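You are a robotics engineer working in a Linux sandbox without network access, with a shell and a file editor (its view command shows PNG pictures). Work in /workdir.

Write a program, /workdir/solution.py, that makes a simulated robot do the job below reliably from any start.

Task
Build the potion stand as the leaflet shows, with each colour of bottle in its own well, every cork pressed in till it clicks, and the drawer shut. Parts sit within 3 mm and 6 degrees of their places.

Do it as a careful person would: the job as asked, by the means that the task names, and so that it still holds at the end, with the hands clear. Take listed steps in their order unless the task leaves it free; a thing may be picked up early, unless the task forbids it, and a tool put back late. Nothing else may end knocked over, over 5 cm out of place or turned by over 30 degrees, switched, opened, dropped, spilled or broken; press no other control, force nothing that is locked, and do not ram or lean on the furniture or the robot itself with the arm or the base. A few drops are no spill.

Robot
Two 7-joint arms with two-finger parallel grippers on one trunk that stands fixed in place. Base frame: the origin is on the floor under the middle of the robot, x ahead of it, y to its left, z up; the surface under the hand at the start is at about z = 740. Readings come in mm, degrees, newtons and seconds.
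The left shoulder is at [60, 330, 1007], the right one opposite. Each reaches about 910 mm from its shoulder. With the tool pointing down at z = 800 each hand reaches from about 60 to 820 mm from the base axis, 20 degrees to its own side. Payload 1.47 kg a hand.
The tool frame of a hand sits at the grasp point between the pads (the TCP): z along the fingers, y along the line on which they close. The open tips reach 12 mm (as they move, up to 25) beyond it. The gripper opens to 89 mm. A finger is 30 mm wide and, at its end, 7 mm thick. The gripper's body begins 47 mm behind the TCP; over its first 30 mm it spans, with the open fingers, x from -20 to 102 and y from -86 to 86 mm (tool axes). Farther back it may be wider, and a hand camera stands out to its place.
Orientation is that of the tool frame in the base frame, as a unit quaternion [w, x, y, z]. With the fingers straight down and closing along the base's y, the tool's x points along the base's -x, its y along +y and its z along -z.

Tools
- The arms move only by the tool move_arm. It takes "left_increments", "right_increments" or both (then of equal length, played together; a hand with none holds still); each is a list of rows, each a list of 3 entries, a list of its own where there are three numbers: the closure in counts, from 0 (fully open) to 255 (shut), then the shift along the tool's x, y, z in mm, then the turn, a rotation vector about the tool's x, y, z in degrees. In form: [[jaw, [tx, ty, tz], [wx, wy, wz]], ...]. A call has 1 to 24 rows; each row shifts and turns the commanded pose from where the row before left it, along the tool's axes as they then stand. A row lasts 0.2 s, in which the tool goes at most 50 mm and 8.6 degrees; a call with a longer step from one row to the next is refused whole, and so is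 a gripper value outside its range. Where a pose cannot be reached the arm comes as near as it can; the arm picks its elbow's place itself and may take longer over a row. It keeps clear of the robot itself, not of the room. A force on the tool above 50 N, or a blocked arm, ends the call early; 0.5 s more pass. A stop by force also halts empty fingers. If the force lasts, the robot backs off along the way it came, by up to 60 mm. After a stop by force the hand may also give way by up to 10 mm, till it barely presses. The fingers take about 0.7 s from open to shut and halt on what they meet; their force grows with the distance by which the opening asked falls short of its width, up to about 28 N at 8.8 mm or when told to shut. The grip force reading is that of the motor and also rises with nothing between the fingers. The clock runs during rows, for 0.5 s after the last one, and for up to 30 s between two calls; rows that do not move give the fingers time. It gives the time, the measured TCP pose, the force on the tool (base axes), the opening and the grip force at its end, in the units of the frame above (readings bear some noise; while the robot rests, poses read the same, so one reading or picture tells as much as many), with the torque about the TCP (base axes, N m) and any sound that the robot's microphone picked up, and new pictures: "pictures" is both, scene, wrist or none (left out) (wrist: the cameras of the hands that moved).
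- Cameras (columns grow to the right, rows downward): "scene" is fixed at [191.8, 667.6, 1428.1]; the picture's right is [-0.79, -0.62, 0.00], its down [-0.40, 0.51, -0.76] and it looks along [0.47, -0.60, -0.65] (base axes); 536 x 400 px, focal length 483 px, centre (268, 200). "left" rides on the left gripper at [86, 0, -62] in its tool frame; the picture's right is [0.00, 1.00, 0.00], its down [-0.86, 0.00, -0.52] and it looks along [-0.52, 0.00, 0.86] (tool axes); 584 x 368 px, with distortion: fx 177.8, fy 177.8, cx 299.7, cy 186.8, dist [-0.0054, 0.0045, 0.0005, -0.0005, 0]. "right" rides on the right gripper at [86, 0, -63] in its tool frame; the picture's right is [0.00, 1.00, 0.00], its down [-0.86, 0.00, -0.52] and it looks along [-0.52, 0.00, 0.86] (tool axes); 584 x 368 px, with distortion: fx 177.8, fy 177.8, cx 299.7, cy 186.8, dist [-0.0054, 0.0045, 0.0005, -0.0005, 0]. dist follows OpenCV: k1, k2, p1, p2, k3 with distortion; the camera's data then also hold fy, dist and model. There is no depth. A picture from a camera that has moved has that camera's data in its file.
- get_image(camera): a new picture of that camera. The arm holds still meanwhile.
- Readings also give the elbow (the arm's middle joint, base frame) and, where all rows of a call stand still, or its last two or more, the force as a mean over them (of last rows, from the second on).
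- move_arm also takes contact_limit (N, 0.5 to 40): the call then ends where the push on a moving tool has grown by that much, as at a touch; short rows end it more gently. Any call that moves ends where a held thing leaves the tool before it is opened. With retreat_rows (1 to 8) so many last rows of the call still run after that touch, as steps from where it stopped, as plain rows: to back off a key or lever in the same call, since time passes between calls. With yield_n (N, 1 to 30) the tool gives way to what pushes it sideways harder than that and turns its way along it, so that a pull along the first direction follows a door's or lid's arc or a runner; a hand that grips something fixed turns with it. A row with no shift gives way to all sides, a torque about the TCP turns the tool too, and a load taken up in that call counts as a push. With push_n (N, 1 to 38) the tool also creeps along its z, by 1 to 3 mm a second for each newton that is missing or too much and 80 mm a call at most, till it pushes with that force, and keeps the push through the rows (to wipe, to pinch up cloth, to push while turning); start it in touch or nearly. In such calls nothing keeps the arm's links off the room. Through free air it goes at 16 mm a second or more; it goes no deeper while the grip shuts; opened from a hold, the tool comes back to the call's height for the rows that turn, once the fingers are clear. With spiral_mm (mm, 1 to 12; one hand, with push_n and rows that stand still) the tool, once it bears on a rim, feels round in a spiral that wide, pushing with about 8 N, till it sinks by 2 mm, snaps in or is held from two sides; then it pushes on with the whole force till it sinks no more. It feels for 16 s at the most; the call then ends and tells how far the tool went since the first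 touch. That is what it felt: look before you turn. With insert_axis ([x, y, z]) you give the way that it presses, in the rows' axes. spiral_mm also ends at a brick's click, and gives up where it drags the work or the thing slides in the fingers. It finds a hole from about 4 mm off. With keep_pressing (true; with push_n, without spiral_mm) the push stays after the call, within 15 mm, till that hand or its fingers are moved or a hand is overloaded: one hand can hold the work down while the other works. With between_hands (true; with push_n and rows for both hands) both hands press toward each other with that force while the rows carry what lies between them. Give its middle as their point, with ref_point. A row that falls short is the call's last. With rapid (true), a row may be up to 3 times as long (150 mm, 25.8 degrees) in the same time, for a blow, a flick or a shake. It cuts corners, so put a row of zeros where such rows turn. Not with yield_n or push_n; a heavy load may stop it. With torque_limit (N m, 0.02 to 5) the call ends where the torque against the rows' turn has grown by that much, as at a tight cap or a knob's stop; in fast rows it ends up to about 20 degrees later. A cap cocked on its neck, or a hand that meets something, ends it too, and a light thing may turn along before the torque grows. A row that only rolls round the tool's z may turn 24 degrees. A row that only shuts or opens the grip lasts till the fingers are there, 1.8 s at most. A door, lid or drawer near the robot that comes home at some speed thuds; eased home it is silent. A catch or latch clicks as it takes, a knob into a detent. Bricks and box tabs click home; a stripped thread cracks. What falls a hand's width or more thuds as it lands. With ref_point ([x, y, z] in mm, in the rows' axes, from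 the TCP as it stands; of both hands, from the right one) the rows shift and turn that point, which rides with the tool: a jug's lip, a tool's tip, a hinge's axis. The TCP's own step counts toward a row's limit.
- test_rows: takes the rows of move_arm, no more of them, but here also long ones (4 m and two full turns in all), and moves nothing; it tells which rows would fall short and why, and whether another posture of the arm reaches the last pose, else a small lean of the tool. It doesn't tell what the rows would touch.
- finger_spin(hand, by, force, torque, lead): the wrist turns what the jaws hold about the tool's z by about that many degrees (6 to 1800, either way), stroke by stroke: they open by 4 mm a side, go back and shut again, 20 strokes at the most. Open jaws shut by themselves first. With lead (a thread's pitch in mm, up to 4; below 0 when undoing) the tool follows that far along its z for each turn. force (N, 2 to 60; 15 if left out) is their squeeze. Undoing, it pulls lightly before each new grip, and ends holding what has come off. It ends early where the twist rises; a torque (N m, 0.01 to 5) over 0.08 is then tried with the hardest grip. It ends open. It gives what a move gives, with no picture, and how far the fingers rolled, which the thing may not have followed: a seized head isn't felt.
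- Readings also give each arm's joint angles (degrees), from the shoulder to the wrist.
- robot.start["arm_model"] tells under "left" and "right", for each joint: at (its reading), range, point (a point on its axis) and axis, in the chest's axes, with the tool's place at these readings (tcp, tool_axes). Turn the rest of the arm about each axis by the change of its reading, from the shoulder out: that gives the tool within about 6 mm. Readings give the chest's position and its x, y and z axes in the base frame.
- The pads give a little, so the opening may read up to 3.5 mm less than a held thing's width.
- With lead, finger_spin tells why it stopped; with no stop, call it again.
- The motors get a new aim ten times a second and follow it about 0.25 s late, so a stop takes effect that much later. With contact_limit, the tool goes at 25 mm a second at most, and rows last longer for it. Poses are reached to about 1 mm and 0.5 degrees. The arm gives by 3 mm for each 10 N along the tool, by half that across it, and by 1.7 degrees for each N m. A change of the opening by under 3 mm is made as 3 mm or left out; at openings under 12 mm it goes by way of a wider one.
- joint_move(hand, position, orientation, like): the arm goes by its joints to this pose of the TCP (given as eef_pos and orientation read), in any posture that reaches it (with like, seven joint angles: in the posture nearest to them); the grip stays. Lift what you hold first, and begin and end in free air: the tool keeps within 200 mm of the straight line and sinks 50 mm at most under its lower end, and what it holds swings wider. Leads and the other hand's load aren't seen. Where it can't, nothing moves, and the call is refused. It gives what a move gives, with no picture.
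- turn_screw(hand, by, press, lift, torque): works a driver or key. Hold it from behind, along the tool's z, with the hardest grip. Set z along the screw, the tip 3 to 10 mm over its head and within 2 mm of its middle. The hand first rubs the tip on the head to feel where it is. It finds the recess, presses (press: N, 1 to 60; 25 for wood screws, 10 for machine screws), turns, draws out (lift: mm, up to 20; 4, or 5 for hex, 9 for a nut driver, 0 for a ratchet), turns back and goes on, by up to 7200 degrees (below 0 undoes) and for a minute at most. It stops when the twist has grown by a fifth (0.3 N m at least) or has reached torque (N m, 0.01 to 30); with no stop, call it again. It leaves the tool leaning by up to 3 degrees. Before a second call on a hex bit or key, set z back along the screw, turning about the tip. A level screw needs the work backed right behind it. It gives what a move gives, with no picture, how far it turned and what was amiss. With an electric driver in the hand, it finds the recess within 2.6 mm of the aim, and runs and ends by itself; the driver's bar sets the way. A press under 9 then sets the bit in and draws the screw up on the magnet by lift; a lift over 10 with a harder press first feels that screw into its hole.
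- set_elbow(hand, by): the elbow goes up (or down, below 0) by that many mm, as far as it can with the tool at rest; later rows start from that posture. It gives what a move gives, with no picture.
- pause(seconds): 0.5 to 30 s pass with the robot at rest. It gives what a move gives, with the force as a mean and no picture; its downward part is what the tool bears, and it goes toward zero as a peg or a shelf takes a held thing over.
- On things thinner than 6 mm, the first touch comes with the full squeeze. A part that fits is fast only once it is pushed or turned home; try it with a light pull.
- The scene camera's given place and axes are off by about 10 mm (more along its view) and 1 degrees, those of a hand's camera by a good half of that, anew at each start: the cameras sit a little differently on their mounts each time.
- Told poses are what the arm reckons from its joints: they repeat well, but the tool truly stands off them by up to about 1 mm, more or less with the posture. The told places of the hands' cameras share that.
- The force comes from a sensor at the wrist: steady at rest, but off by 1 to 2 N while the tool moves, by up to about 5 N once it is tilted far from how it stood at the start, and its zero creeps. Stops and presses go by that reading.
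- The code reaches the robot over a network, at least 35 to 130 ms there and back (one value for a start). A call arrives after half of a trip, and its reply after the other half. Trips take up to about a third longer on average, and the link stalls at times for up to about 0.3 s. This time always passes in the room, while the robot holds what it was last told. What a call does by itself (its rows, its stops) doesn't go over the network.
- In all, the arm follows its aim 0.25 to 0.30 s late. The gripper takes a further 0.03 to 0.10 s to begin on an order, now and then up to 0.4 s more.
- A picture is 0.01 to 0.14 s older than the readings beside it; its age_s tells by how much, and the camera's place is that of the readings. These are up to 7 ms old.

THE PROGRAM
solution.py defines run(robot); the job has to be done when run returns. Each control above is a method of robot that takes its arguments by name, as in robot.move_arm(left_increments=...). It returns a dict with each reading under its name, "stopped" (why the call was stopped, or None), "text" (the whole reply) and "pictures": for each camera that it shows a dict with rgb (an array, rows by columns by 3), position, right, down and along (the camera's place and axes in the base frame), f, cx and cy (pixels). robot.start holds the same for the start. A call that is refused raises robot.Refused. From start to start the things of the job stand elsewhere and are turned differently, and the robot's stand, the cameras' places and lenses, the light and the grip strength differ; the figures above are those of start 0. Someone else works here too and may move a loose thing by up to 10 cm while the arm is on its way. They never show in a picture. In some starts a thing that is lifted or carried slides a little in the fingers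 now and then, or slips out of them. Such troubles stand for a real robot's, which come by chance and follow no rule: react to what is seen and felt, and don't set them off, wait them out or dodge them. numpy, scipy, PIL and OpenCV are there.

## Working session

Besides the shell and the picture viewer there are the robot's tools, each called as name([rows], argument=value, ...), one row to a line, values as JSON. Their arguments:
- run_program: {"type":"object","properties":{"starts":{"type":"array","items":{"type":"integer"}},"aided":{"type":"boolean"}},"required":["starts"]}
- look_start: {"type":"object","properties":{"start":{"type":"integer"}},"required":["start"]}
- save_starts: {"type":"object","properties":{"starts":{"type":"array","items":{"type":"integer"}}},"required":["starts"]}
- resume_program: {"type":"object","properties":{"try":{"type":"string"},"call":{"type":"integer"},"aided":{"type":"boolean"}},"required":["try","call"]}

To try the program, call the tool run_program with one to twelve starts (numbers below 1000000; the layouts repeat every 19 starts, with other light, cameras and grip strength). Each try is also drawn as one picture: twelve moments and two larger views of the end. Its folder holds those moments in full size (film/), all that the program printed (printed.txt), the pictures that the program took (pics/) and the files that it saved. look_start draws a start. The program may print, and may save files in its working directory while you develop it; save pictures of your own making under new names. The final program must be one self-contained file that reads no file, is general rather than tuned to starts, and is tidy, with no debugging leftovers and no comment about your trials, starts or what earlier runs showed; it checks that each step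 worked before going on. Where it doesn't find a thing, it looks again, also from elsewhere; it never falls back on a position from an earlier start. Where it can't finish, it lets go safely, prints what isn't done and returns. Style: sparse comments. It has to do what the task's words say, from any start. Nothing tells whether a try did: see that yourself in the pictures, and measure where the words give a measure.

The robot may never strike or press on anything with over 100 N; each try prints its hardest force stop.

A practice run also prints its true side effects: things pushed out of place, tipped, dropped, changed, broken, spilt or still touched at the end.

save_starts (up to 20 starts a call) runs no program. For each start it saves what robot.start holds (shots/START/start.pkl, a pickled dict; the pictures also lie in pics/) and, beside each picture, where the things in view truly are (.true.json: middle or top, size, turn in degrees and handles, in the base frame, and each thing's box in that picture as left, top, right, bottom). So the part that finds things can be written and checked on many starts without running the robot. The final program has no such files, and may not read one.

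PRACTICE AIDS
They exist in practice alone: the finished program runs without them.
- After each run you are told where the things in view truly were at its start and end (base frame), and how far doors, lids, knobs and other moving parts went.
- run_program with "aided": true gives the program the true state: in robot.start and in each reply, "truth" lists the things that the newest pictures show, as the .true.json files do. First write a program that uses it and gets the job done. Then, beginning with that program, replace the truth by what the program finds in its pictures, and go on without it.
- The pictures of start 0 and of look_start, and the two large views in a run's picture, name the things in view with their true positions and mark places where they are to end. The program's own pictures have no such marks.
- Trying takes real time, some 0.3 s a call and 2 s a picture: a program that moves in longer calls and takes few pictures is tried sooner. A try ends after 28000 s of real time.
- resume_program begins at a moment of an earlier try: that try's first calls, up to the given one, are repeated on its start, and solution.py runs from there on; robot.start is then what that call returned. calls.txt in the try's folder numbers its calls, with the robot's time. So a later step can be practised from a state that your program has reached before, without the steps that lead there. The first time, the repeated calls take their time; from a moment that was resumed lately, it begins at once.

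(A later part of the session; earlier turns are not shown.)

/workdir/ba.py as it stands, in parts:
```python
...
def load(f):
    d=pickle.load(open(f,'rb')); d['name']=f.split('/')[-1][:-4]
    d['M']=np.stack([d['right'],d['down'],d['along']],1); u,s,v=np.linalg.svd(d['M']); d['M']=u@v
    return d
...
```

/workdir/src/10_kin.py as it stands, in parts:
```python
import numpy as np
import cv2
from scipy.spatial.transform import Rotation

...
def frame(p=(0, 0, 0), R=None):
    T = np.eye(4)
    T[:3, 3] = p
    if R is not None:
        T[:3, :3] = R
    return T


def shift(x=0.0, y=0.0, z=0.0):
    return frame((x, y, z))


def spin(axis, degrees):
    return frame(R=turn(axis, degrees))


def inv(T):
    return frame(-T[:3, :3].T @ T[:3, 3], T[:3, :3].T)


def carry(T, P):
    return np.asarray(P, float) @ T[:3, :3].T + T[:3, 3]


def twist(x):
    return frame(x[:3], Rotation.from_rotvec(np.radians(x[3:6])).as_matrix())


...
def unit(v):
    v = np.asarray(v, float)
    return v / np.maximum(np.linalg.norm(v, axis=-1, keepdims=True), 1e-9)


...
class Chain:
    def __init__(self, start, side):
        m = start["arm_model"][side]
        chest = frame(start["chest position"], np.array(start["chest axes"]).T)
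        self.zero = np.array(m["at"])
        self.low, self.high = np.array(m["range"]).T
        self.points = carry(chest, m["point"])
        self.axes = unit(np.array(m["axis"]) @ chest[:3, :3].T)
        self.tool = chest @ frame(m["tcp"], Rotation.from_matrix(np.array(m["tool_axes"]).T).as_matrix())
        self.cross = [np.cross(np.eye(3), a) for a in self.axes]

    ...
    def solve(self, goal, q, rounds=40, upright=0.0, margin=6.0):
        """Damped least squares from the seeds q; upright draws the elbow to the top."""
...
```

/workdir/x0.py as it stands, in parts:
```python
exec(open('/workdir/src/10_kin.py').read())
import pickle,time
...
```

View /workdir/v/a.png

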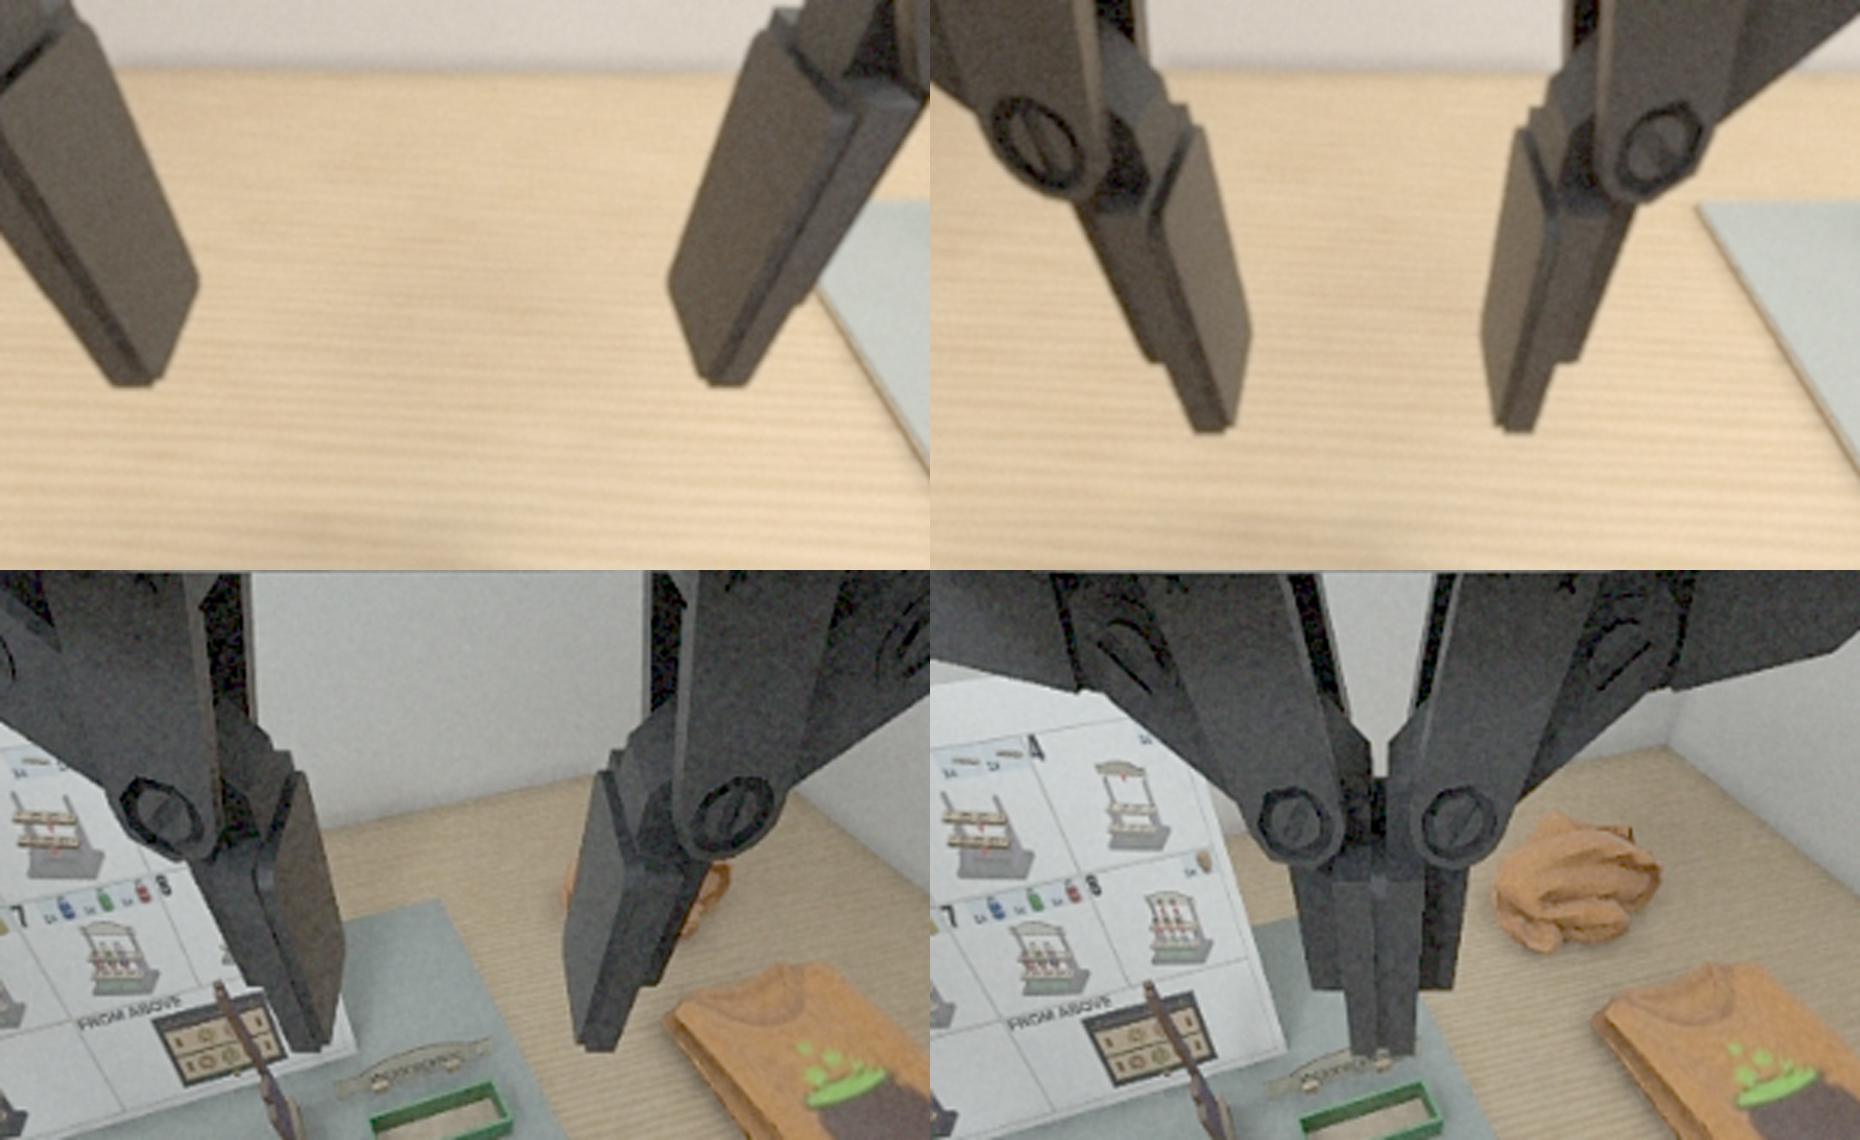

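```bash
cd /workdir && cat > src/20_shape.py <<'E'


# ---------------------------------------------------------------- solids

def box(x, y, z, T=np.eye(4)):
    """One oriented box as rows: three axes, the centre, the half sizes."""
    low, high = np.sort([x, y, z], axis=1).T
    return placed(np.vstack([np.eye(3), (low + high) / 2, (high - low) / 2])[None], T)


def placed(boxes, T):
    out = boxes.copy()
    out[:, :4] = boxes[:, :4] @ T[:3, :3].T
    out[:, 3] += T[:3, 3]
    return out


def grown(boxes, by):
    out = boxes.copy()
    out[:, 4] = np.maximum(out[:, 4] + by, 0.05)
    return out


def joined(*boxes):
    return np.concatenate([np.zeros((0, 5, 3)), *boxes])


def drum(r, z, T=np.eye(4)):
    return joined(*[box((-r, r), (-0.41 * r, 0.41 * r), z, T @ spin("z", a)) for a in (0, 45, 90, 135)])


def corners(boxes):
    signs = np.array(list(product((-1, 1), repeat=3)))
    return (boxes[:, None, 3] + (signs * boxes[:, None, 4]) @ boxes[:, :3]).reshape(-1, 3)


def first_hit(origin, rays, boxes):
    """How far along each ray, in ray lengths, it enters the nearest box."""
    if not len(boxes):
        return np.full(len(rays), np.inf)
    o = np.einsum("mij,mj->im", boxes[:, :3], origin - boxes[:, 3])
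    near, far = 0.0, np.inf
    for k in range(3):
        d = 1 / (rays @ boxes[:, k].T + 1e-12)
        middle, half = -o[k] * d, boxes[:, 4, k] * np.abs(d)
        near, far = np.maximum(near, middle - half), np.minimum(far, middle + half)
    return np.where(near < far, near, np.inf).min(1)


def point_gaps(P, boxes):
    d = np.abs(np.einsum("mij,nmj->nmi", boxes[:, :3], P[:, None] - boxes[:, 3])) - boxes[:, 4]
    return np.linalg.norm(np.maximum(d, 0), axis=2) + np.minimum(d.max(2), 0)


def box_gap(A, B, enough=30.0):
    """The least distance between two sets of boxes along their separating axes."""
    if not len(A) or not len(B):
        return enough
    apart = np.linalg.norm(A[:, None, 3] - B[:, 3], axis=2)
    i, j = np.nonzero(apart - np.linalg.norm(A[:, 4], axis=1)[:, None] - np.linalg.norm(B[:, 4], axis=1) < enough)
    if not len(i):
        return enough
    a, b = A[i], B[j]
    skew = unit(np.cross(a[:, :3, None], b[:, None, :3]).reshape(-1, 9, 3))
    axes = np.concatenate([a[:, :3], b[:, :3], skew], 1)
    reach = sum((np.abs(axes @ s[:, :3].transpose(0, 2, 1)) * s[:, None, 4]).sum(2) for s in (a, b))
    gaps = np.abs(np.einsum("nki,ni->nk", axes, a[:, 3] - b[:, 3])) - reach
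    return min(enough, np.where(np.linalg.norm(axes, axis=2) > 0.5, gaps, -1e9).max(1).min())


def rectangle(x, y):
    return [(x[0], y[0]), (x[1], y[0]), (x[1], y[1]), (x[0], y[1])]


def circle(x, y, r, n=24):
    return [(x + r * np.cos(a), y + r * np.sin(a)) for a in np.arange(n) * 2 * np.pi / n]


class Shape:
    """Edge samples for the cameras, and boxes for occlusion and clearance.

    A sample holds a point, its step along the edge and the normals of the two faces that meet there.
    Its style: drawn as an outline only; brighter than what lies behind; first face brighter than the second.
    """

    def __init__(self, *boxes):
        self.samples, self.styles, self.boxes = np.zeros((0, 4, 3)), np.zeros((0, 3)), joined(*boxes)

    def edge(self, a, b, n1, n2, style=(0, 0, 0), T=np.eye(4), pitch=3.0):
        a, b = np.asarray(a, float), np.asarray(b, float)
        n = max(1, int(np.linalg.norm(b - a) / pitch + 0.3))
        rows = np.array([[a + (b - a) * (i + 0.5) / n, (b - a) / n, n1, n2] for i in range(n)]) @ T[:3, :3].T
        rows[:, 0] += T[:3, 3]
        self.samples = np.concatenate([self.samples, rows])
        self.styles = np.concatenate([self.styles, np.tile(style, (n, 1))])

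    def rim(self, outline, z, up=1, style=(0, 0, 0), T=np.eye(4)):
        """A loop of edges round a face; anticlockwise for a solid, clockwise for a hole."""
        for a, b in zip(outline, outline[1:] + outline[:1]):
            self.edge((*a, z), (*b, z), (0, 0, up), unit((b[1] - a[1], a[0] - b[0], 0)), style, T)

    def prism(self, outline, z, style=(0, 0, 0), T=np.eye(4)):
        self.rim(outline, z[0], -1, style, T)
        self.rim(outline, z[1], 1, style, T)
        for a, b, c in zip(outline[-1:] + outline[:-1], outline, outline[1:] + outline[:1]):
            n1, n2 = unit((b[1] - a[1], a[0] - b[0], 0)), unit((c[1] - b[1], b[0] - c[0], 0))
            if np.cross(n1, n2)[2] > 0.5:
                self.edge((*b, z[0]), (*b, z[1]), n1, n2, (0, style[1], 0), T)

    def lathe(self, profile, marks=(), T=np.eye(4), n=24):
        """A solid of revolution from (radius, height) pairs; marks are painted rings."""
        profile = np.array(profile, float)
        slope = np.diff(profile, axis=0)
        normals = unit(np.c_[slope[:, 1], -slope[:, 0]])
        half = np.pi / n

        def at(rz, a):
            return rz[0] * np.cos(a), rz[0] * np.sin(a), rz[1]

        for a in np.arange(n) * 2 * half:
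            for p, q, m in zip(profile, profile[1:], normals):
                if abs(m[0]) > 0.3:
                    self.edge(at(p, a), at(q, a), at(m, a - half), at(m, a + half), (1, 0, 0), T)
            rings = list(zip(profile[1:], normals, normals[1:])) + [(p, (1, 0), (1, 0)) for p in marks]
            for p, m1, m2 in rings:
                smooth = 0.7 < np.dot(m1, m2) < 1
                chord = (p[0] / np.cos(half), p[1])
                self.edge(at(chord, a - half), at(chord, a + half), at(m1, a), at(m2, a), (smooth, 0, 0), T)
E
cat > src/30_view.py <<'E'


# ---------------------------------------------------------------- pictures

class Unknown:
    """A small rigid motion to be estimated, with the spread expected of it."""

    def __init__(self, spread):
        self.x, self.spread = np.zeros(6), np.array(spread, float)


class View:
    def __init__(self, picture, mount, blockers=joined(), wobble=(0.6, 0.12)):
        axes = Rotation.from_matrix(np.array([picture[k] for k in ("right", "down", "along")]).T).as_matrix()
        self.told, self.mount, self.wobble = frame(picture["position"], axes), mount, Unknown(np.repeat(wobble, 3))
        self.focal = np.array([picture["f"], picture.get("fy", picture["f"])])
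        self.centre = np.array([picture["cx"], picture["cy"]])
        self.dist = np.array(picture.get("dist", np.zeros(5)), float)
        self.blockers = blockers
        rgb = np.float32(picture["rgb"])
        self.size = np.array(rgb.shape[1::-1])
        self.image = cv2.GaussianBlur(rgb, (0, 0), 0.6)
        grain = np.median(np.abs(self.image - cv2.GaussianBlur(rgb, (0, 0), 1.5)))
        self.faint = 1.0 + 2.5 * grain

    @property
    def pose(self):
        return self.told @ twist(self.mount.x) @ twist(self.wobble.x)

    def pixels(self, C):
        """Pixels of points given in the camera's frame."""
        z = np.maximum(C[..., 2], 1.0)
        x, y = np.clip(C[..., 0] / z, -2.5, 2.5), np.clip(C[..., 1] / z, -2.5, 2.5)
        k1, k2, p1, p2, k3 = self.dist
        r = x * x + y * y
        g = 1 + r * (k1 + r * (k2 + r * k3))
        bent = [x * g + 2 * p1 * x * y + p2 * (r + 2 * x * x), y * g + p1 * (r + 2 * y * y) + 2 * p2 * x * y]
        return np.stack(bent, -1) * self.focal + self.centre

    def project(self, P):
        return self.pixels(carry(inv(self.pose), P))

    def rays(self, uv):
        """Rays of unit depth through pixels, in the base frame."""
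        K = np.array([[self.focal[0], 0, self.centre[0]], [0, self.focal[1], self.centre[1]], [0, 0, 1]])
        xy = cv2.undistortPoints(np.float64(uv).reshape(-1, 1, 2), K, self.dist)[:, 0]
        return np.c_[xy, np.ones(len(xy))] @ self.pose[:3, :3].T

    def shows(self, P, boxes=joined(), border=3):
        T = self.pose
        C = carry(inv(T), P)
        uv = self.pixels(C)
        ok = (C[:, 2] > 20) & (uv > border).all(1) & (uv < self.size - 1 - border).all(1)
        ok[ok] = first_hit(T[:3, 3], P[ok] - T[:3, 3], joined(self.blockers, boxes)) > 1
        return ok

    def outline(self, shape, T, others=joined(), most=None):
        """The edges of a shape that this view shows: points, pixels, normals, brighter side, lengths."""
        eye = self.pose[:3, 3]
        sight = unit(carry(inv(T), eye) - shape.samples[:, 0])
        first, second = np.einsum("nki,ni->kn", shape.samples[:, 2:], sight) > 0
        pick = np.nonzero((first ^ second) | (first & (shape.styles[:, 0] == 0)))[0]
        if most and len(pick) > most:
            pick = pick[np.linspace(0, len(pick) - 1, most).astype(int)]
        boxes = joined(placed(grown(shape.boxes, -0.5), T), others)
        pick = pick[self.shows(carry(T, shape.samples[pick, 0]), boxes)]
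        P, step, n1, n2 = (shape.samples[pick] @ T[:3, :3].T).transpose(1, 0, 2)
        P = P + T[:3, 3]
        across = unit(np.cross(step, P - eye))
        uv, along, aside = self.project(np.array([P, P + step * 0.1, P + across * 0.1]))
        along = (along - uv) * 10
        normal = unit(along[:, ::-1] * (1, -1))
        across *= np.sign(((aside - uv) * normal).sum(1))[:, None]
        brighter = np.where((first ^ second)[pick], -shape.styles[pick, 1] * np.sign((across * (n1 + n2)).sum(1)),
                            shape.styles[pick, 2] * np.sign((across * (n1 - n2)).sum(1)))
        return P, uv, normal, brighter, np.minimum(np.linalg.norm(along, axis=1) / 3, 1), shape.samples[pick, 0]

    def edges(self, uv, normal, brighter, reach):
        """Offsets along the normals to the nearest clear edges, and their strengths from 0 to 1."""
        s = np.arange(-np.ceil(reach) - 1, np.ceil(reach) + 1.1, 0.5)
        line = uv[:, None] + normal[:, None] * s[:, None]
        along = (normal[:, ::-1] * (1, -1))[:, None]
        profile = sum(cv2.remap(self.image, np.float32(line + k * along), None, cv2.INTER_CUBIC,
                                borderMode=cv2.BORDER_REPLICATE) for k in (-0.8, 0, 0.8)) / 3
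        slope = profile[:, 2:] - profile[:, :-2]
        g = np.linalg.norm(slope, axis=2) * (slope.sum(2) * brighter[:, None] >= 0)
        left, middle, right, s = g[:, :-2], g[:, 1:-1], g[:, 2:], s[2:-2]
        peak = (middle >= left) & (middle > right)
        merit = peak * np.sqrt(np.maximum(middle - self.faint, 0)) * np.exp(-(s / reach) ** 2)
        best = np.arange(len(uv)), merit.argmax(1)
        a, b, c = left[best], middle[best], right[best]
        offset = s[best[1]] + np.clip(0.25 * (a - c) / np.minimum(a - 2 * b + c, -1e-6), -0.3, 0.3)
        return offset, (merit[best] > 0) * np.clip((b / self.faint - 1) / 2, 0, 1)

    @cached_property
    def nearness(self):
        """For eight directions, how near each pixel is to an edge of that direction."""
        image = cv2.GaussianBlur(self.image, (0, 0), 0.6)
        gx, gy = (cv2.Sobel(image, cv2.CV_32F, *d, scale=1 / 8) for d in ((1, 0), (0, 1)))
        xx, yy, xy = (gx * gx).sum(2), (gy * gy).sum(2), (gx * gy).sum(2)
        g, angle = np.sqrt(np.hypot(xx - yy, 2 * xy)), np.arctan2(2 * xy, xx - yy) / 2
        v, u = np.float32(np.indices(g.shape))
        ridge = np.all([g >= cv2.remap(g, u + k * np.cos(angle), v + k * np.sin(angle), cv2.INTER_LINEAR)
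                        for k in (-1, 1)], 0)
        g = ridge * np.maximum(g - 0.7 * self.faint, 0)
        g = g / (g + 0.5 * self.faint + 0.02 * image.mean(2))
        maps = np.float32([g * np.clip((np.abs(np.cos(angle - a)) - 0.85) / 0.11, 0, 1)
                           for a in np.arange(8) * np.pi / 8])
        for k in range(4):
            kernel = cv2.getStructuringElement(cv2.MORPH_RECT if k % 2 else cv2.MORPH_CROSS, (3, 3))
            maps = np.maximum(maps, [cv2.dilate(m, kernel) * (4 - k) / (5 - k) for m in maps])
        return cv2.GaussianBlur(np.vstack(maps - 0.4 * maps.mean(0)), (0, 0), 0.6).reshape(maps.shape)

    def match(self, P, normal, weight):
        """Edge scores of many placings P[k] of the same outline."""
        u, v = np.clip(np.rint(self.project(P)), 0, self.size - 1).astype(int).transpose(2, 0, 1)
        direction = np.rint(np.arctan2(normal[:, 1], normal[:, 0]) * 8 / np.pi).astype(int) % 8
        return self.nearness[direction, v, u] @ weight


# ---------------------------------------------------------------- fitting shapes to pictures

class Fit(Unknown):
    """A shape near a pose; spread holds along the given axes. Only the listed views count, if any."""

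    def __init__(self, shape, pose, spread, axes=np.eye(3), views=None):
        super().__init__(spread)
        self.shape, self.guess, self.views = shape, pose, views
        self.anchor = frame(pose[:3, 3], axes)
        self.support = self.seen = 0.0

    @property
    def pose(self):
        return self.anchor @ twist(self.x) @ inv(self.anchor) @ self.guess

    def boxes(self):
        return placed(grown(self.shape.boxes, 0.6), self.pose)

    def scatter(self, views, others, rounds=5, count=300):
        """Random search for the start of the fit."""
        rng = np.random.default_rng(0)
        width = self.spread.copy()
        for _ in range(rounds):
            X = self.x + rng.normal(size=(count, 6)) * width * (np.arange(count) > 0)[:, None]
            R = self.anchor[:3, :3] @ Rotation.from_rotvec(np.radians(X[:, 3:])).as_matrix()
            score, total = -0.004 * ((X / self.spread) ** 2).sum(1), 1e-9
            matches = np.zeros(count)
            for view in self.views or views:
                P, _, normal, _, weight, _ = view.outline(self.shape, self.pose, others, 250)
                P = carry(inv(self.anchor @ twist(self.x)), P)
                matches += view.match(P @ R.transpose(0, 2, 1) + carry(self.anchor, X[:, None, :3]), normal, weight)
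                total += weight.sum()
            elite = X[np.argsort(-score - matches / total)[:count // 15]]
            self.x, width = elite[0], 0.75 * elite.std(0) + 0.2 * width


def adjust(views, fits, others=joined(), reaches=(3, 2, 1.5, 1.2), mounts=False):
    """Robust least squares on the edges, over the fits, the views' wobble and, if asked, the mounts."""
    unknowns = list(dict.fromkeys(fits + [v.wobble for v in views] + [v.mount for v in views if mounts]))
    columns = {u: slice(6 * i, 6 * i + 6) for i, u in enumerate(unknowns)}
    prior = np.concatenate([u.spread for u in unknowns]) ** -2.0
    for reach in reaches:
        rows = []
        for view, fit in product(views, fits):
            if fit.views and view not in fit.views:
                continue
            around = joined(others, *[f.boxes() for f in fits if f is not fit and not f.views])
            P, uv, normal, brighter, length, _ = view.outline(fit.shape, fit.pose, around)
            if not len(P):
                continue
            offset, strength = view.edges(uv, normal, brighter, reach)
            pull = ((view.project(P + 0.1 * np.eye(3)[:, None]) - uv) * normal).sum(2).T * 10
            J = np.zeros((len(P), len(prior)))
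            for unknown, T, sign in ((fit, fit.anchor @ twist(fit.x), 1), (view.wobble, view.pose, -1),
                                     (view.mount, view.pose, -1)):
                if unknown in columns:
                    lever = np.radians(np.cross(P - T[:3, 3], pull))
                    J[:, columns[unknown]] = sign * np.c_[pull @ T[:3, :3], lever @ T[:3, :3]]
            rows.append((J, offset, strength, length, np.full(len(P), fits.index(fit))))
        if not rows:
            return
        J, offset, strength, length, owner = map(np.concatenate, zip(*rows))
        x, step = np.concatenate([u.x for u in unknowns]), np.zeros(len(prior))
        for scale in (1.0, 0.6, 0.4, 0.35):
            weight = 4 * strength * length / (1 + ((offset - J @ step) / (scale * reach)) ** 2) ** 2
            step = np.linalg.solve(J.T @ (J * weight[:, None]) + np.diag(prior), J.T @ (weight * offset) - prior * x)
        for u in unknowns:
            u.x = u.x + step[columns[u]]
    agree = np.minimum(2 * strength, 1) * np.exp(-((offset - J @ step) / 0.8) ** 2)
    for i, fit in enumerate(fits):
        fit.seen = length[owner == i].sum()
        fit.support = (agree * length)[owner == i].sum() / (fit.seen + 2)
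E
python - <<'E'
import re
s=open('/workdir/src/10_kin.py').read()
s=s.replace("import numpy as np\nimport cv2\n","from functools import cached_property\nfrom itertools import product\n\nimport cv2\nimport numpy as np\n")
open('/workdir/src/10_kin.py','w').write(s)
E
python - <<'E'
# edge profile symmetry: is blur done in linear light or on the encoded values?
import pickle,numpy as np,cv2
for f in ['runs/004_start8/Lf120.pkl','runs/006_start4/Rf47.pkl','runs/006_start4/Lf47.pkl','runs/004_start8/Rf120.pkl']:
    im=pickle.load(open('/workdir/'+f,'rb'))['rgb'][::-1,::-1].astype(float).mean(2)
    r=im[2:18,170:290]; 
    g=np.diff(r,axis=1); 
    k=g.mean(0).argmax(); print(f, r[:,max(0,k-5):k+7].mean(0).round(0))
E
```

```text
runs/004_start8/Lf120.pkl [ 11.  28.  45.  50.  58.  93. 137. 155. 157. 157. 157. 157.]
runs/006_start4/Rf47.pkl [  3.   2.  11.  32.  30.  44. 109. 126. 122. 123. 123. 123.]
runs/006_start4/Lf47.pkl [139. 141. 145. 147. 149. 150. 151. 150.]
runs/004_start8/Rf120.pkl [ 47.  47.  47.  51.  62.  84. 117. 121. 119. 121. 122. 121.]
```

```bash
cd /workdir && sed -i 's/, 1), shape.samples\[pick, 0\]$/, 1), pick/' src/30_view.py && cat > dev.py <<'E'
import glob,pickle,json,time,sys
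for _f in sorted(glob.glob('/workdir/src/*.py')): exec(compile(open(_f).read(),_f,'exec'))
np.set_printoptions(precision=2,suppress=True,linewidth=170)
def draw(view,items,scale=3,crop=True,gamma=0.7,others=None,reach=1.5,pad=25,flip=True):
    im=(255*(np.clip(view.image,0,255)/255)**gamma).astype(np.uint8)[:,:,::-1]
    im=cv2.resize(im,None,fx=scale,fy=scale,interpolation=cv2.INTER_CUBIC); U=[]
    for k,(sh,T) in enumerate(items):
        o=joined(*[placed(grown(s.boxes,.6),t) for j,(s,t) in enumerate(items) if j!=k],*([] if others is None else [others]))
        P,uv,n,b,l,_=view.outline(sh,T,o)
        if not len(P): continue
        off,st=view.edges(uv,n,b,reach); U.append(uv)
        for p,a,s in zip(uv,off,st):
            cv2.circle(im,tuple(np.rint(((p+.5)*scale-.5)*16).astype(int)),16 if scale>2 else 10,(0,255,0) if s>.2 and abs(a)<.5 else (0,255,255) if s>.2 else (0,0,255),-1,cv2.LINE_AA,4)
    if crop and U:
        U=np.concatenate(U); a=(np.maximum(U.min(0)-pad,0)*scale).astype(int); b=((U.max(0)+pad)*scale).astype(int); im=im[a[1]:b[1],a[0]:b[0]]
    return np.ascontiguousarray(im[::-1,::-1] if flip and view.size[0]==584 else im)
def pack(ims,W=1900,name='/workdir/v/a.png'):
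    out=np.zeros((9000,W,3),np.uint8); x=y=h=0
    for im in ims:
        im=im[:,:W]
        if x+im.shape[1]>W: x=0;y+=h+4;h=0
        out[y:y+im.shape[0],x:x+im.shape[1]]=im; x+=im.shape[1]+4; h=max(h,im.shape[0])
    cv2.imwrite(name,out[:y+h])
def label(im,t): cv2.putText(im,str(t),(3,14),0,0.5,(0,0,255),1); return im
E
cat > kitp.py <<'E'
# parametric kit for dimension fitting
from dev import *
XZ=frame(R=np.array([[1,0,0],[0,0,-1],[0,1,0.]]))   # outline (x,z), thickness along y
YZ=frame(R=np.array([[0,0,1],[1,0,0],[0,1,0.]]))     # outline (y,z), thickness along x
def reach_of(w): return np.sqrt(55**2-(35.465-(88.9-w)/2)**2)-30.04
D=dict(
 base=dict(hx=60,hy=85,t=12,sy=62,sw=3.2,a0=-36.5,a1=-22.5,b0=19,b1=45,r0=-6.5,r1=-1.5,ry=50,rz=10),
 side=dict(t=3,x0=-50,x1=50,a0=-36.3,a1=-22.7,b0=19.2,b1=44.8,tab=7.5,z1=33.5,c0=-35,c1=-21,z2=45.5,xr=-6,z3=73.5,d0=7,d1=21,z4=85.5,xp=34.5,z5=160,n0=41,n1=44,z6=149.5),
 shelf=dict(hx=19,hy=75,t=10,sy=62,sw=3.15,sx=7.15,r=12.3,p3=36,p2=20),
 sign=dict(t=1.5,hy=75,ear=26,ay=48,top=39,sy=62,sw=3.2,nd=9.5),
 drawer=dict(hx=23,hy=58.5,h=32,w=3.5,kz=16,kr=5.5,k0=5,k1=14),
 bottle=dict(r=12,z1=27,r2=10.5,z2=32,z3=35,rn=7.5,h=46,rb=5,m0=14,m1=20),
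 cork=dict(r=7.5,h=13,rp=5,l=8),
 finger=dict(a1=15,y1=0,y2=0,z2=-1,x3=13.5,z3=0,x4=15,y4=6.3,x5=9.5,y5=13,x6=9.5,z6=-15))
def build(name,p,w=None):
    globals().update({'_':0}); g=type('G',(),p)
    if name=='base':
        s=Shape(box((-g.hx,g.hx),(-g.hy,g.hy),(-g.t,0)),box((g.r0,g.r1),(-g.ry,g.ry),(0,g.rz)))
        s.prism(rectangle((-g.hx,g.hx),(-g.hy,g.hy)),(-g.t,0),(0,-1,0))
        s.rim(rectangle((g.r0,g.r1),(-g.ry,g.ry)),g.rz)
        for y,x in product((-g.sy,g.sy),((g.a0,g.a1),(g.b0,g.b1))): s.rim(rectangle(x,(y-g.sw,y+g.sw))[::-1],0,1,(0,1,1))
    if name=='side':
        o=[(g.x0,0),(g.a0,0),(g.a0,-g.tab),(g.a1,-g.tab),(g.a1,0),(g.b0,0),(g.b0,-g.tab),(g.b1,-g.tab),(g.b1,0),(g.x1,0),(g.x1,g.z5),(g.n1,g.z5),(g.n1,g.z6),(g.n0,g.z6),(g.n0,g.z5),(g.xp,g.z5),(g.xp,g.z3),(g.d1,g.z3),(g.d1,g.z4),(g.d0,g.z4),(g.d0,g.z3),(g.xr,g.z3),(g.xr,g.z1),(g.c1,g.z1),(g.c1,g.z2),(g.c0,g.z2),(g.c0,g.z1),(g.x0,g.z1)]
        t=(-g.t,g.t)
        s=Shape(*[box(x,t,z) for x,z in [((g.x0,g.x1),(0,g.z1)),((g.a0,g.a1),(-g.tab,5)),((g.b0,g.b1),(-g.tab,5)),((g.c0,g.c1),(0,g.z2)),((g.xr,g.x1),(0,g.z3)),((g.d0,g.d1),(0,g.z4)),((g.xp,g.x1),(0,g.z6)),((g.xp,g.n0),(0,g.z5)),((g.n1,g.x1),(0,g.z5))]])
        s.prism(o,t,T=XZ)
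    if name in('shelf2','shelf3'):
        s=Shape(box((-g.hx,g.hx),(-g.hy,g.hy),(0,g.t)))
        s.prism(rectangle((-g.hx,g.hx),(-g.hy,g.hy)),(0,g.t),(0,0,1))
        for y in (-g.sy,g.sy): s.rim(rectangle((-g.sx,g.sx),(y-g.sw,y+g.sw))[::-1],g.t,1,(0,1,1))
        for y in ((-g.p3,0,g.p3) if name=='shelf3' else (-g.p2,g.p2)): s.rim(circle(0,y,g.r/np.cos(np.pi/24))[::-1],g.t,1,(0,1,1))
    if name=='sign':
        sag=g.top-g.ear; R=(g.ay**2+sag**2)/2/sag
        arc=[(y,g.top-R+np.sqrt(R*R-y*y)) for y in np.linspace(g.ay,-g.ay,13)]
        notch=lambda y:[(y-g.sw,0),(y-g.sw,g.nd),(y+g.sw,g.nd),(y+g.sw,0)]
        t=(-g.t,g.t)
        s=Shape(box(t,(-g.hy,g.hy),(g.nd,g.ear)),box(t,(g.sw-g.sy,g.sy-g.sw),(0,g.ear)),box(t,(-32,32),(0,33)),box(t,(-12,12),(0,g.top-1)),*[box(t,(k*(g.sy+g.sw),k*g.hy),(0,g.ear)) for k in(-1,1)])
        s.prism([(-g.hy,0)]+notch(-g.sy)+notch(g.sy)+[(g.hy,0),(g.hy,g.ear)]+arc+[(-g.hy,g.ear)],t,T=YZ)
    if name=='drawer':
        X,Y,Z=(-g.hx,g.hx),(-g.hy,g.hy),(0,g.h); K=shift(-g.hx,0,g.kz)@spin('y',-90)
        s=Shape(box(X,Y,(0,3)),*[b for k in(-1,1) for b in(box((k*g.hx,k*(g.hx-g.w)),Y,Z),box(X,(k*g.hy,k*(g.hy-g.w)),Z))],drum(g.kr*.92,(g.k0,g.k1),K))
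        s.prism(rectangle(X,Y),Z); s.rim(rectangle((g.w-g.hx,g.hx-g.w),(g.w-g.hy,g.hy-g.w))[::-1],g.h,1,(0,0,1))
        s.lathe([(0,g.k0),(g.kr,g.k0),(g.kr,g.k1),(0,g.k1)],T=K,n=16)
    if name=='bottle':
        s=Shape(drum(g.r*.92,(0,g.z1)),drum(g.r2*.92,(0,g.z2)),drum(g.rn*.92,(0,g.h)))
        s.lathe([(0,0),(g.r,0),(g.r,g.z1),(g.r2,g.z2),(g.rn,g.z3),(g.rn,g.h),(g.rb,g.h),(g.rb,g.h-.1)],[(g.r,g.m0),(g.r,g.m1)])
    if name=='cork':
        s=Shape(drum(g.r*.92,(0,g.h)),drum(g.rp*.92,(-g.l,1)))
        s.lathe([(0,-g.l),(g.rp,-g.l),(g.rp,0),(g.r,0),(g.r,g.h),(0,g.h)])
    if name=='finger':
        s=Shape()
        for k in(-1,1):
            T=shift(0,k*w/2,reach_of(w))@np.diag([1,k,1,1.]); st=(0,-1,0)
            if w>30:
                s.edge((-g.a1,g.y1,-38),(-g.a1,g.y1,-5),(0,-1,0),(-1,0,0),(1,-1,0),T)
                s.edge((-10,g.y2,g.z2),(10,g.y2,g.z2),(0,-1,0),(0,0,1),(1,-1,0),T)
            s.edge((g.x3,2.5,g.z3),(g.x3,5,g.z3),(1,0,0),(0,0,1),(1,-1,0),T,.6)
            if w<60:
                s.edge((g.x4,g.y4,-12),(g.x4,g.y4,-4),(1,0,0),(0,1,0),(1,-1,0),T,2)
                s.edge((g.x5,g.y5,-36),(g.x5,g.y5,-18),(1,0,0),(0,1,0),(1,-1,0),T,2)
            if w<30: s.edge((g.x6,9,g.z6),(g.x6,11.5,g.z6),(1,0,0),(0,0,1),(1,-1,0),T,.6)
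    return s
def hand_boxes(w):
    t=reach_of(w); h=w/2
    return joined(*[b for k in(-1,1) for b in(box((-16,16),(k*(h-1),k*(h+7.5)),(t-48,t+1)),box((-11,11),(k*h,k*(h+14)),(t-48,t-14)),box((-20,20),(k*(h),k*(h+34)),(t-80,t-40)))],box((-30,30),(-70,70),(-150,-40)))
def fitdims(scenes,free,reaches=(3,2,1.5,1.2,1.2,1.2),bias=True):
    # scenes: list of (views, fits); fit.key=(dimname, buildname, w)
    views=list(dict.fromkeys(v for V,F in scenes for v in V)); fits=list(dict.fromkeys(f for V,F in scenes for f in F))
    U=list(dict.fromkeys(fits+[v.wobble for v in views]+[v.mount for v in views])); col={u:slice(6*i,6*i+6) for i,u in enumerate(U)}; n=6*len(U)
    names=[(a,b) for a in free for b in D[a]]; x0=np.array([D[a][b] for a,b in names],float); xd=np.zeros(len(names)+1)
    prior=np.r_[np.concatenate([u.spread for u in U])**-2.,np.full(len(names),1/1.5**2),1/.3**2 if bias else 1e8]
    for reach in reaches:
        cache={}
        for f in fits:
            if f.key not in cache:
                a,b,w=f.key; s=build(b,D[a],w); ds={}
                if a in free:
                    for k in D[a]:
                        for e in(.002,-.002):
                            s2=build(b,dict(D[a],**{k:D[a][k]+e}),w)
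                            if len(s2.samples)==len(s.samples): ds[names.index((a,k))]=(s2.samples[:,0]-s.samples[:,0])/e; break
                cache[f.key]=s,ds
            f.shape=cache[f.key][0]
        rows=[]
        for V,F in scenes:
          for view,fit in product(V,F):
            if fit.views and view not in fit.views: continue
            around=joined(getattr(view,'extra',joined()),*[f.boxes() for f in F if f is not fit and (not f.views or view in f.views)])
            P,uv,normal,br,length,pick=view.outline(fit.shape,fit.pose,around)
            if not len(P): continue
            offset,strength=view.edges(uv,normal,br,reach)
            pull=((view.project(P+.1*np.eye(3)[:,None])-uv)*normal).sum(2).T*10
            J=np.zeros((len(P),len(prior)))
            for u,T,sg in((fit,fit.anchor@twist(fit.x),1),(view.wobble,view.pose,-1),(view.mount,view.pose,-1)):
                J[:,col[u]]=sg*np.c_[pull@T[:3,:3],np.radians(np.cross(P-T[:3,3],pull))@T[:3,:3]]
            for j,d in cache[fit.key][1].items(): J[:,n+j]=((d[pick]@fit.pose[:3,:3].T)*pull).sum(1)
            pol=np.sign((cv2.remap(view.image,np.float32(uv+normal*(offset[:,None]+1))[None],None,1)-cv2.remap(view.image,np.float32(uv+normal*(offset[:,None]-1))[None],None,1)).sum(2)[0])
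            J[:,-1]=pol
            rows.append((J,offset-pol*xd[-1],strength,length,np.full(len(P),fits.index(fit))))
        J,offset,strength,length,owner=map(np.concatenate,zip(*rows)); x=np.r_[np.concatenate([u.x-getattr(u,'mean',0) for u in U]),xd]; step=np.zeros(len(prior))
        for sc in(1,.6,.4,.35):
            w=4*strength*length/(1+((offset-J@step)/(sc*reach))**2)**2; H=J.T@(J*w[:,None])+np.diag(prior); step=np.linalg.solve(H,J.T@(w*offset)-prior*x)
        for u in U: u.x=u.x+step[col[u]]
        xd+=step[n:]
        for (a,b),v in zip(names,x0+xd[:-1]): D[a][b]=v
    sd=np.sqrt(np.diag(np.linalg.inv(H)))[n:]; r=offset-J@step
    for a in free: print(a,' '.join(f'{b}={D[a][b]:.2f}({s:.2f})' for (c,b),s in zip(names,sd) if c==a))
    print('bias',xd[-1].round(3),'rms',np.sqrt((w*r*r).sum()/w.sum()).round(3))
    ag=np.minimum(2*strength,1)*np.exp(-(r/.8)**2)
    for i,f in enumerate(fits): f.seen=length[owner==i].sum(); f.support=(ag*length)[owner==i].sum()/(f.seen+2)
MOUNT={}
for st in(8,4):
    c=pickle.load(open(f'/workdir/cal{st}.pkl','rb'))
    for h in'LR':
        u=Unknown([1.5]*3+[.06]*3); u.x=np.array(c[h][:6]); u.mean=u.x.copy(); MOUNT[st,h]=u
def old(st,n,finger=False):
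    d=pickle.load(open(f'/workdir/runs/{ {8:"004_start8",4:"006_start4"}[st]}/{n}.pkl','rb')); T=frame(d['p'],d['R'])
    v=View(d,MOUNT[st,n[0]],joined() if finger else placed(hand_boxes(d['w']),T),(.05,.03) if finger else(.6,.12)); v.tool=T; v.w=d['w']; v.name=n; return v
def mk(a,b,T,spread,w=None,**k):
    f=Fit(build(b,D[a],w),T,spread,**k); f.key=(a,b,w); return f
E
cat > f1.py <<'E'
from kitp import *
sc=[]
for st,ns in((8,[0,60,120,180,230,255]),(4,[89,68,47,26,0])):
  for h in'LR':
    for n in ns:
        v=old(st,f'{h}f{n}',True); sc.append(([v],[mk('finger','finger',v.tool,[1e-3]*6,v.w)]))
fitdims(sc,['finger'],(4,3,2,1.5,1.2,1.2))
for k,u in MOUNT.items(): print(k,u.x,u.x-u.mean)
print([round(F[0].support,2) for V,F in sc])
pack([draw(V[0],[(F[0].shape,F[0].pose)],3,pad=8) for V,F in sc])
E
python f1.py; python - <<'E'
import json
for st in (8,4):
    seen={}
    for c in ('scene','left','right'):
        t=json.load(open(f'/workdir/shots/{st}/pics/000_{c}.true.json'))
        for o in (t if isinstance(t,list) else t.get('things',t)):
            seen[json.dumps({k:v for k,v in o.items() if k not in('box','handles')})]=1
    print(st); print('\n'.join(sorted(seen)))
E
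```

```text
finger a1=15.66(0.56) y1=0.38(0.15) y2=0.39(0.16) z2=-0.88(0.61) x3=14.20(0.71) z3=-1.52(0.78) x4=16.45(0.63) y4=6.23(0.18) x5=10.19(0.54) y5=12.39(0.11) x6=8.47(0.94) z6=-12.93(0.93)
bias 0.269 rms 0.183
(8, 'L') [-3.13 -2.87 13.61 -0.42 -0.94  0.32] [-0.24  0.12  0.19  0.01  0.04  0.04]
(8, 'R') [ 6.72  3.83  3.89 -0.37 -0.31 -0.35] [ 0.14  1.28 -0.93 -0.    0.03  0.02]
(4, 'L') [-4.17 -1.5  -8.17 -0.8  -0.06  0.13] [-1.04 -0.41  1.14  0.   -0.    0.04]
(4, 'R') [-1.66  5.86  7.51 -0.03  0.12  0.08] [-0.06  0.33 -0.34 -0.   -0.01  0.03]
[np.float64(0.92), np.float64(0.92), np.float64(0.8), np.float64(0.82), np.float64(0.41), np.float64(0.5), np.float64(0.88), np.float64(0.91), np.float64(0.85), np.float64(0.72), np.float64(0.47), np.float64(0.65), np.float64(0.89), np.float64(0.86), np.float64(0.95), np.float64(0.57), np.float64(0.76), np.float64(0.85), np.float64(0.87), np.float64(0.89), np.float64(0.62), np.float64(0.79)]
8
{"name": "cork", "centre": [372.0, 48.0, 753.0], "size": [15.0, 15.0, 21.0], "yaw": -95.0, "tilt": 90, "foot_top_z": [746.0, 761.0]}
{"name": "cork", "centre": [406.0, 226.0, 753.0], "size": [15.0, 15.0, 21.0], "yaw": 163.0, "tilt": 90, "foot_top_z": [746.0, 761.0]}
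{"name": "cork", "centre": [485.0, 274.0, 753.0], "size": [15.0, 15.0, 21.0], "yaw": -89.0, "tilt": 90, "foot_top_z": [746.0, 761.0]}
{"name": "cork", "centre": [528.0, 260.0, 753.0], "size": [15.0, 15.0, 21.0], "yaw": -41.0, "tilt": 90, "foot_top_z": [746.0, 761.0]}
{"name": "herb drawer", "centre": [308.0, -152.0, 762.0], "size": [117.0, 60.0, 32.0], "yaw": 84.0, "tilt": 0, "foot_top_z": [746.0, 778.0]}
{"name": "potion bottle", "centre": [242.0, 137.0, 769.0], "size": [24.0, 24.0, 46.0], "yaw": 68.0, "tilt": 0, "foot_top_z": [746.0, 792.0]}
{"name": "potion bottle", "centre": [254.0, 324.0, 751.0], "size": [24.0, 24.0, 46.0], "yaw": -180.0, "tilt": 92, "foot_top_z": [735.0, 768.0]}
{"name": "potion bottle", "centre": [291.0, 129.0, 769.0], "size": [24.0, 24.0, 46.0], "yaw": 177.0, "tilt": 0, "foot_top_z": [746.0, 792.0]}
{"name": "potion bottle", "centre": [354.0, 312.0, 763.0], "size": [24.0, 24.0, 46.0], "yaw": 180.0, "tilt": 0, "foot_top_z": [740.0, 786.0]}
{"name": "potion bottle", "centre": [477.0, 197.0, 769.0], "size": [24.0, 24.0, 46.0], "yaw": 114.0, "tilt": 0, "foot_top_z": [746.0, 792.0]}
{"name": "potion stand base", "centre": [440.0, -63.0, 757.0], "size": [170.0, 120.0, 22.0], "yaw": -89.0, "tilt": 0, "foot_top_z": [746.0, 768.0]}
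{"name": "potions sign", "centre": [524.0, -317.0, 766.0], "size": [150.0, 3.0, 39.0], "yaw": -89.0, "tilt": 0, "foot_top_z": [746.0, 785.0]}
{"name": "stepped side", "centre": [468.0, 72.0, 830.0], "size": [100.0, 6.0, 168.0], "yaw": 1.0, "tilt": 0, "foot_top_z": [746.0, 913.0]}
{"name": "stepped side", "centre": [472.0, -198.0, 830.0], "size": [100.0, 6.0, 168.0], "yaw": 1.0, "tilt": 0, "foot_top_z": [746.0, 913.0]}
{"name": "three-well shelf", "centre": [299.0, -325.0, 760.0], "size": [150.0, 38.0, 10.0], "yaw": -89.0, "tilt": 0, "foot_top_z": [755.0, 765.0]}
{"name": "two-well shelf", "centre": [374.0, -324.0, 760.0], "size": [150.0, 38.0, 10.0], "yaw": -89.0, "tilt": 0, "foot_top_z": [755.0, 765.0]}
4
{"name": "cork", "centre": [438.0, 147.0, 753.0], "size": [15.0, 15.0, 21.0], "yaw": -66.0, "tilt": 90, "foot_top_z": [744.0, 762.0]}
{"name": "cork", "centre": [492.0, 236.0, 753.0], "size": [15.0, 15.0, 21.0], "yaw": -17.0, "tilt": 90, "foot_top_z": [744.0, 762.0]}
{"name": "cork", "centre": [505.0, 357.0, 753.0], "size": [15.0, 15.0, 21.0], "yaw": -61.0, "tilt": 90, "foot_top_z": [744.0, 762.0]}
{"name": "cork", "centre": [700.0, 404.0, 747.0], "size": [15.0, 15.0, 21.0], "yaw": 59.0, "tilt": 90, "foot_top_z": [737.0, 758.0]}
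{"name": "herb drawer", "centre": [638.0, -232.0, 762.0], "size": [117.0, 60.0, 32.0], "yaw": -90.0, "tilt": 0, "foot_top_z": [746.0, 778.0]}
{"name": "potion bottle", "centre": [438.0, 343.0, 769.0], "size": [24.0, 24.0, 46.0], "yaw": -179.0, "tilt": 0, "foot_top_z": [746.0, 792.0]}
{"name": "potion bottle", "centre": [449.0, 185.0, 769.0], "size": [24.0, 24.0, 46.0], "yaw": -175.0, "tilt": 0, "foot_top_z": [746.0, 792.0]}
{"name": "potion bottle", "centre": [557.0, 145.0, 769.0], "size": [24.0, 24.0, 46.0], "yaw": 36.0, "tilt": 0, "foot_top_z": [746.0, 792.0]}
{"name": "potion bottle", "centre": [570.0, 416.0, 751.0], "size": [24.0, 24.0, 46.0], "yaw": 176.0, "tilt": 92, "foot_top_z": [735.0, 768.0]}
{"name": "potion bottle", "centre": [720.0, 216.0, 769.0], "size": [24.0, 24.0, 46.0], "yaw": -12.0, "tilt": 0, "foot_top_z": [746.0, 792.0]}
{"name": "potion stand base", "centre": [632.0, 23.0, 757.0], "size": [170.0, 120.0, 22.0], "yaw": -90.0, "tilt": 0, "foot_top_z": [746.0, 768.0]}
{"name": "potions sign", "centre": [713.0, -232.0, 766.0], "size": [150.0, 3.0, 39.0], "yaw": -90.0, "tilt": 0, "foot_top_z": [746.0, 785.0]}
{"name": "stepped side", "centre": [662.0, 158.0, 830.0], "size": [100.0, 6.0, 168.0], "yaw": 0.0, "tilt": 0, "foot_top_z": [746.0, 913.0]}
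{"name": "stepped side", "centre": [663.0, -112.0, 830.0], "size": [100.0, 6.0, 168.0], "yaw": 0.0, "tilt": 0, "foot_top_z": [746.0, 913.0]}
{"name": "three-well shelf", "centre": [488.0, -237.0, 760.0], "size": [150.0, 38.0, 10.0], "yaw": -90.0, "tilt": 0, "foot_top_z": [755.0, 765.0]}
{"name": "two-well shelf", "centre": [563.0, -237.0, 760.0], "size": [150.0, 38.0, 10.0], "yaw": -90.0, "tilt": 0, "foot_top_z": [755.0, 765.0]}
```

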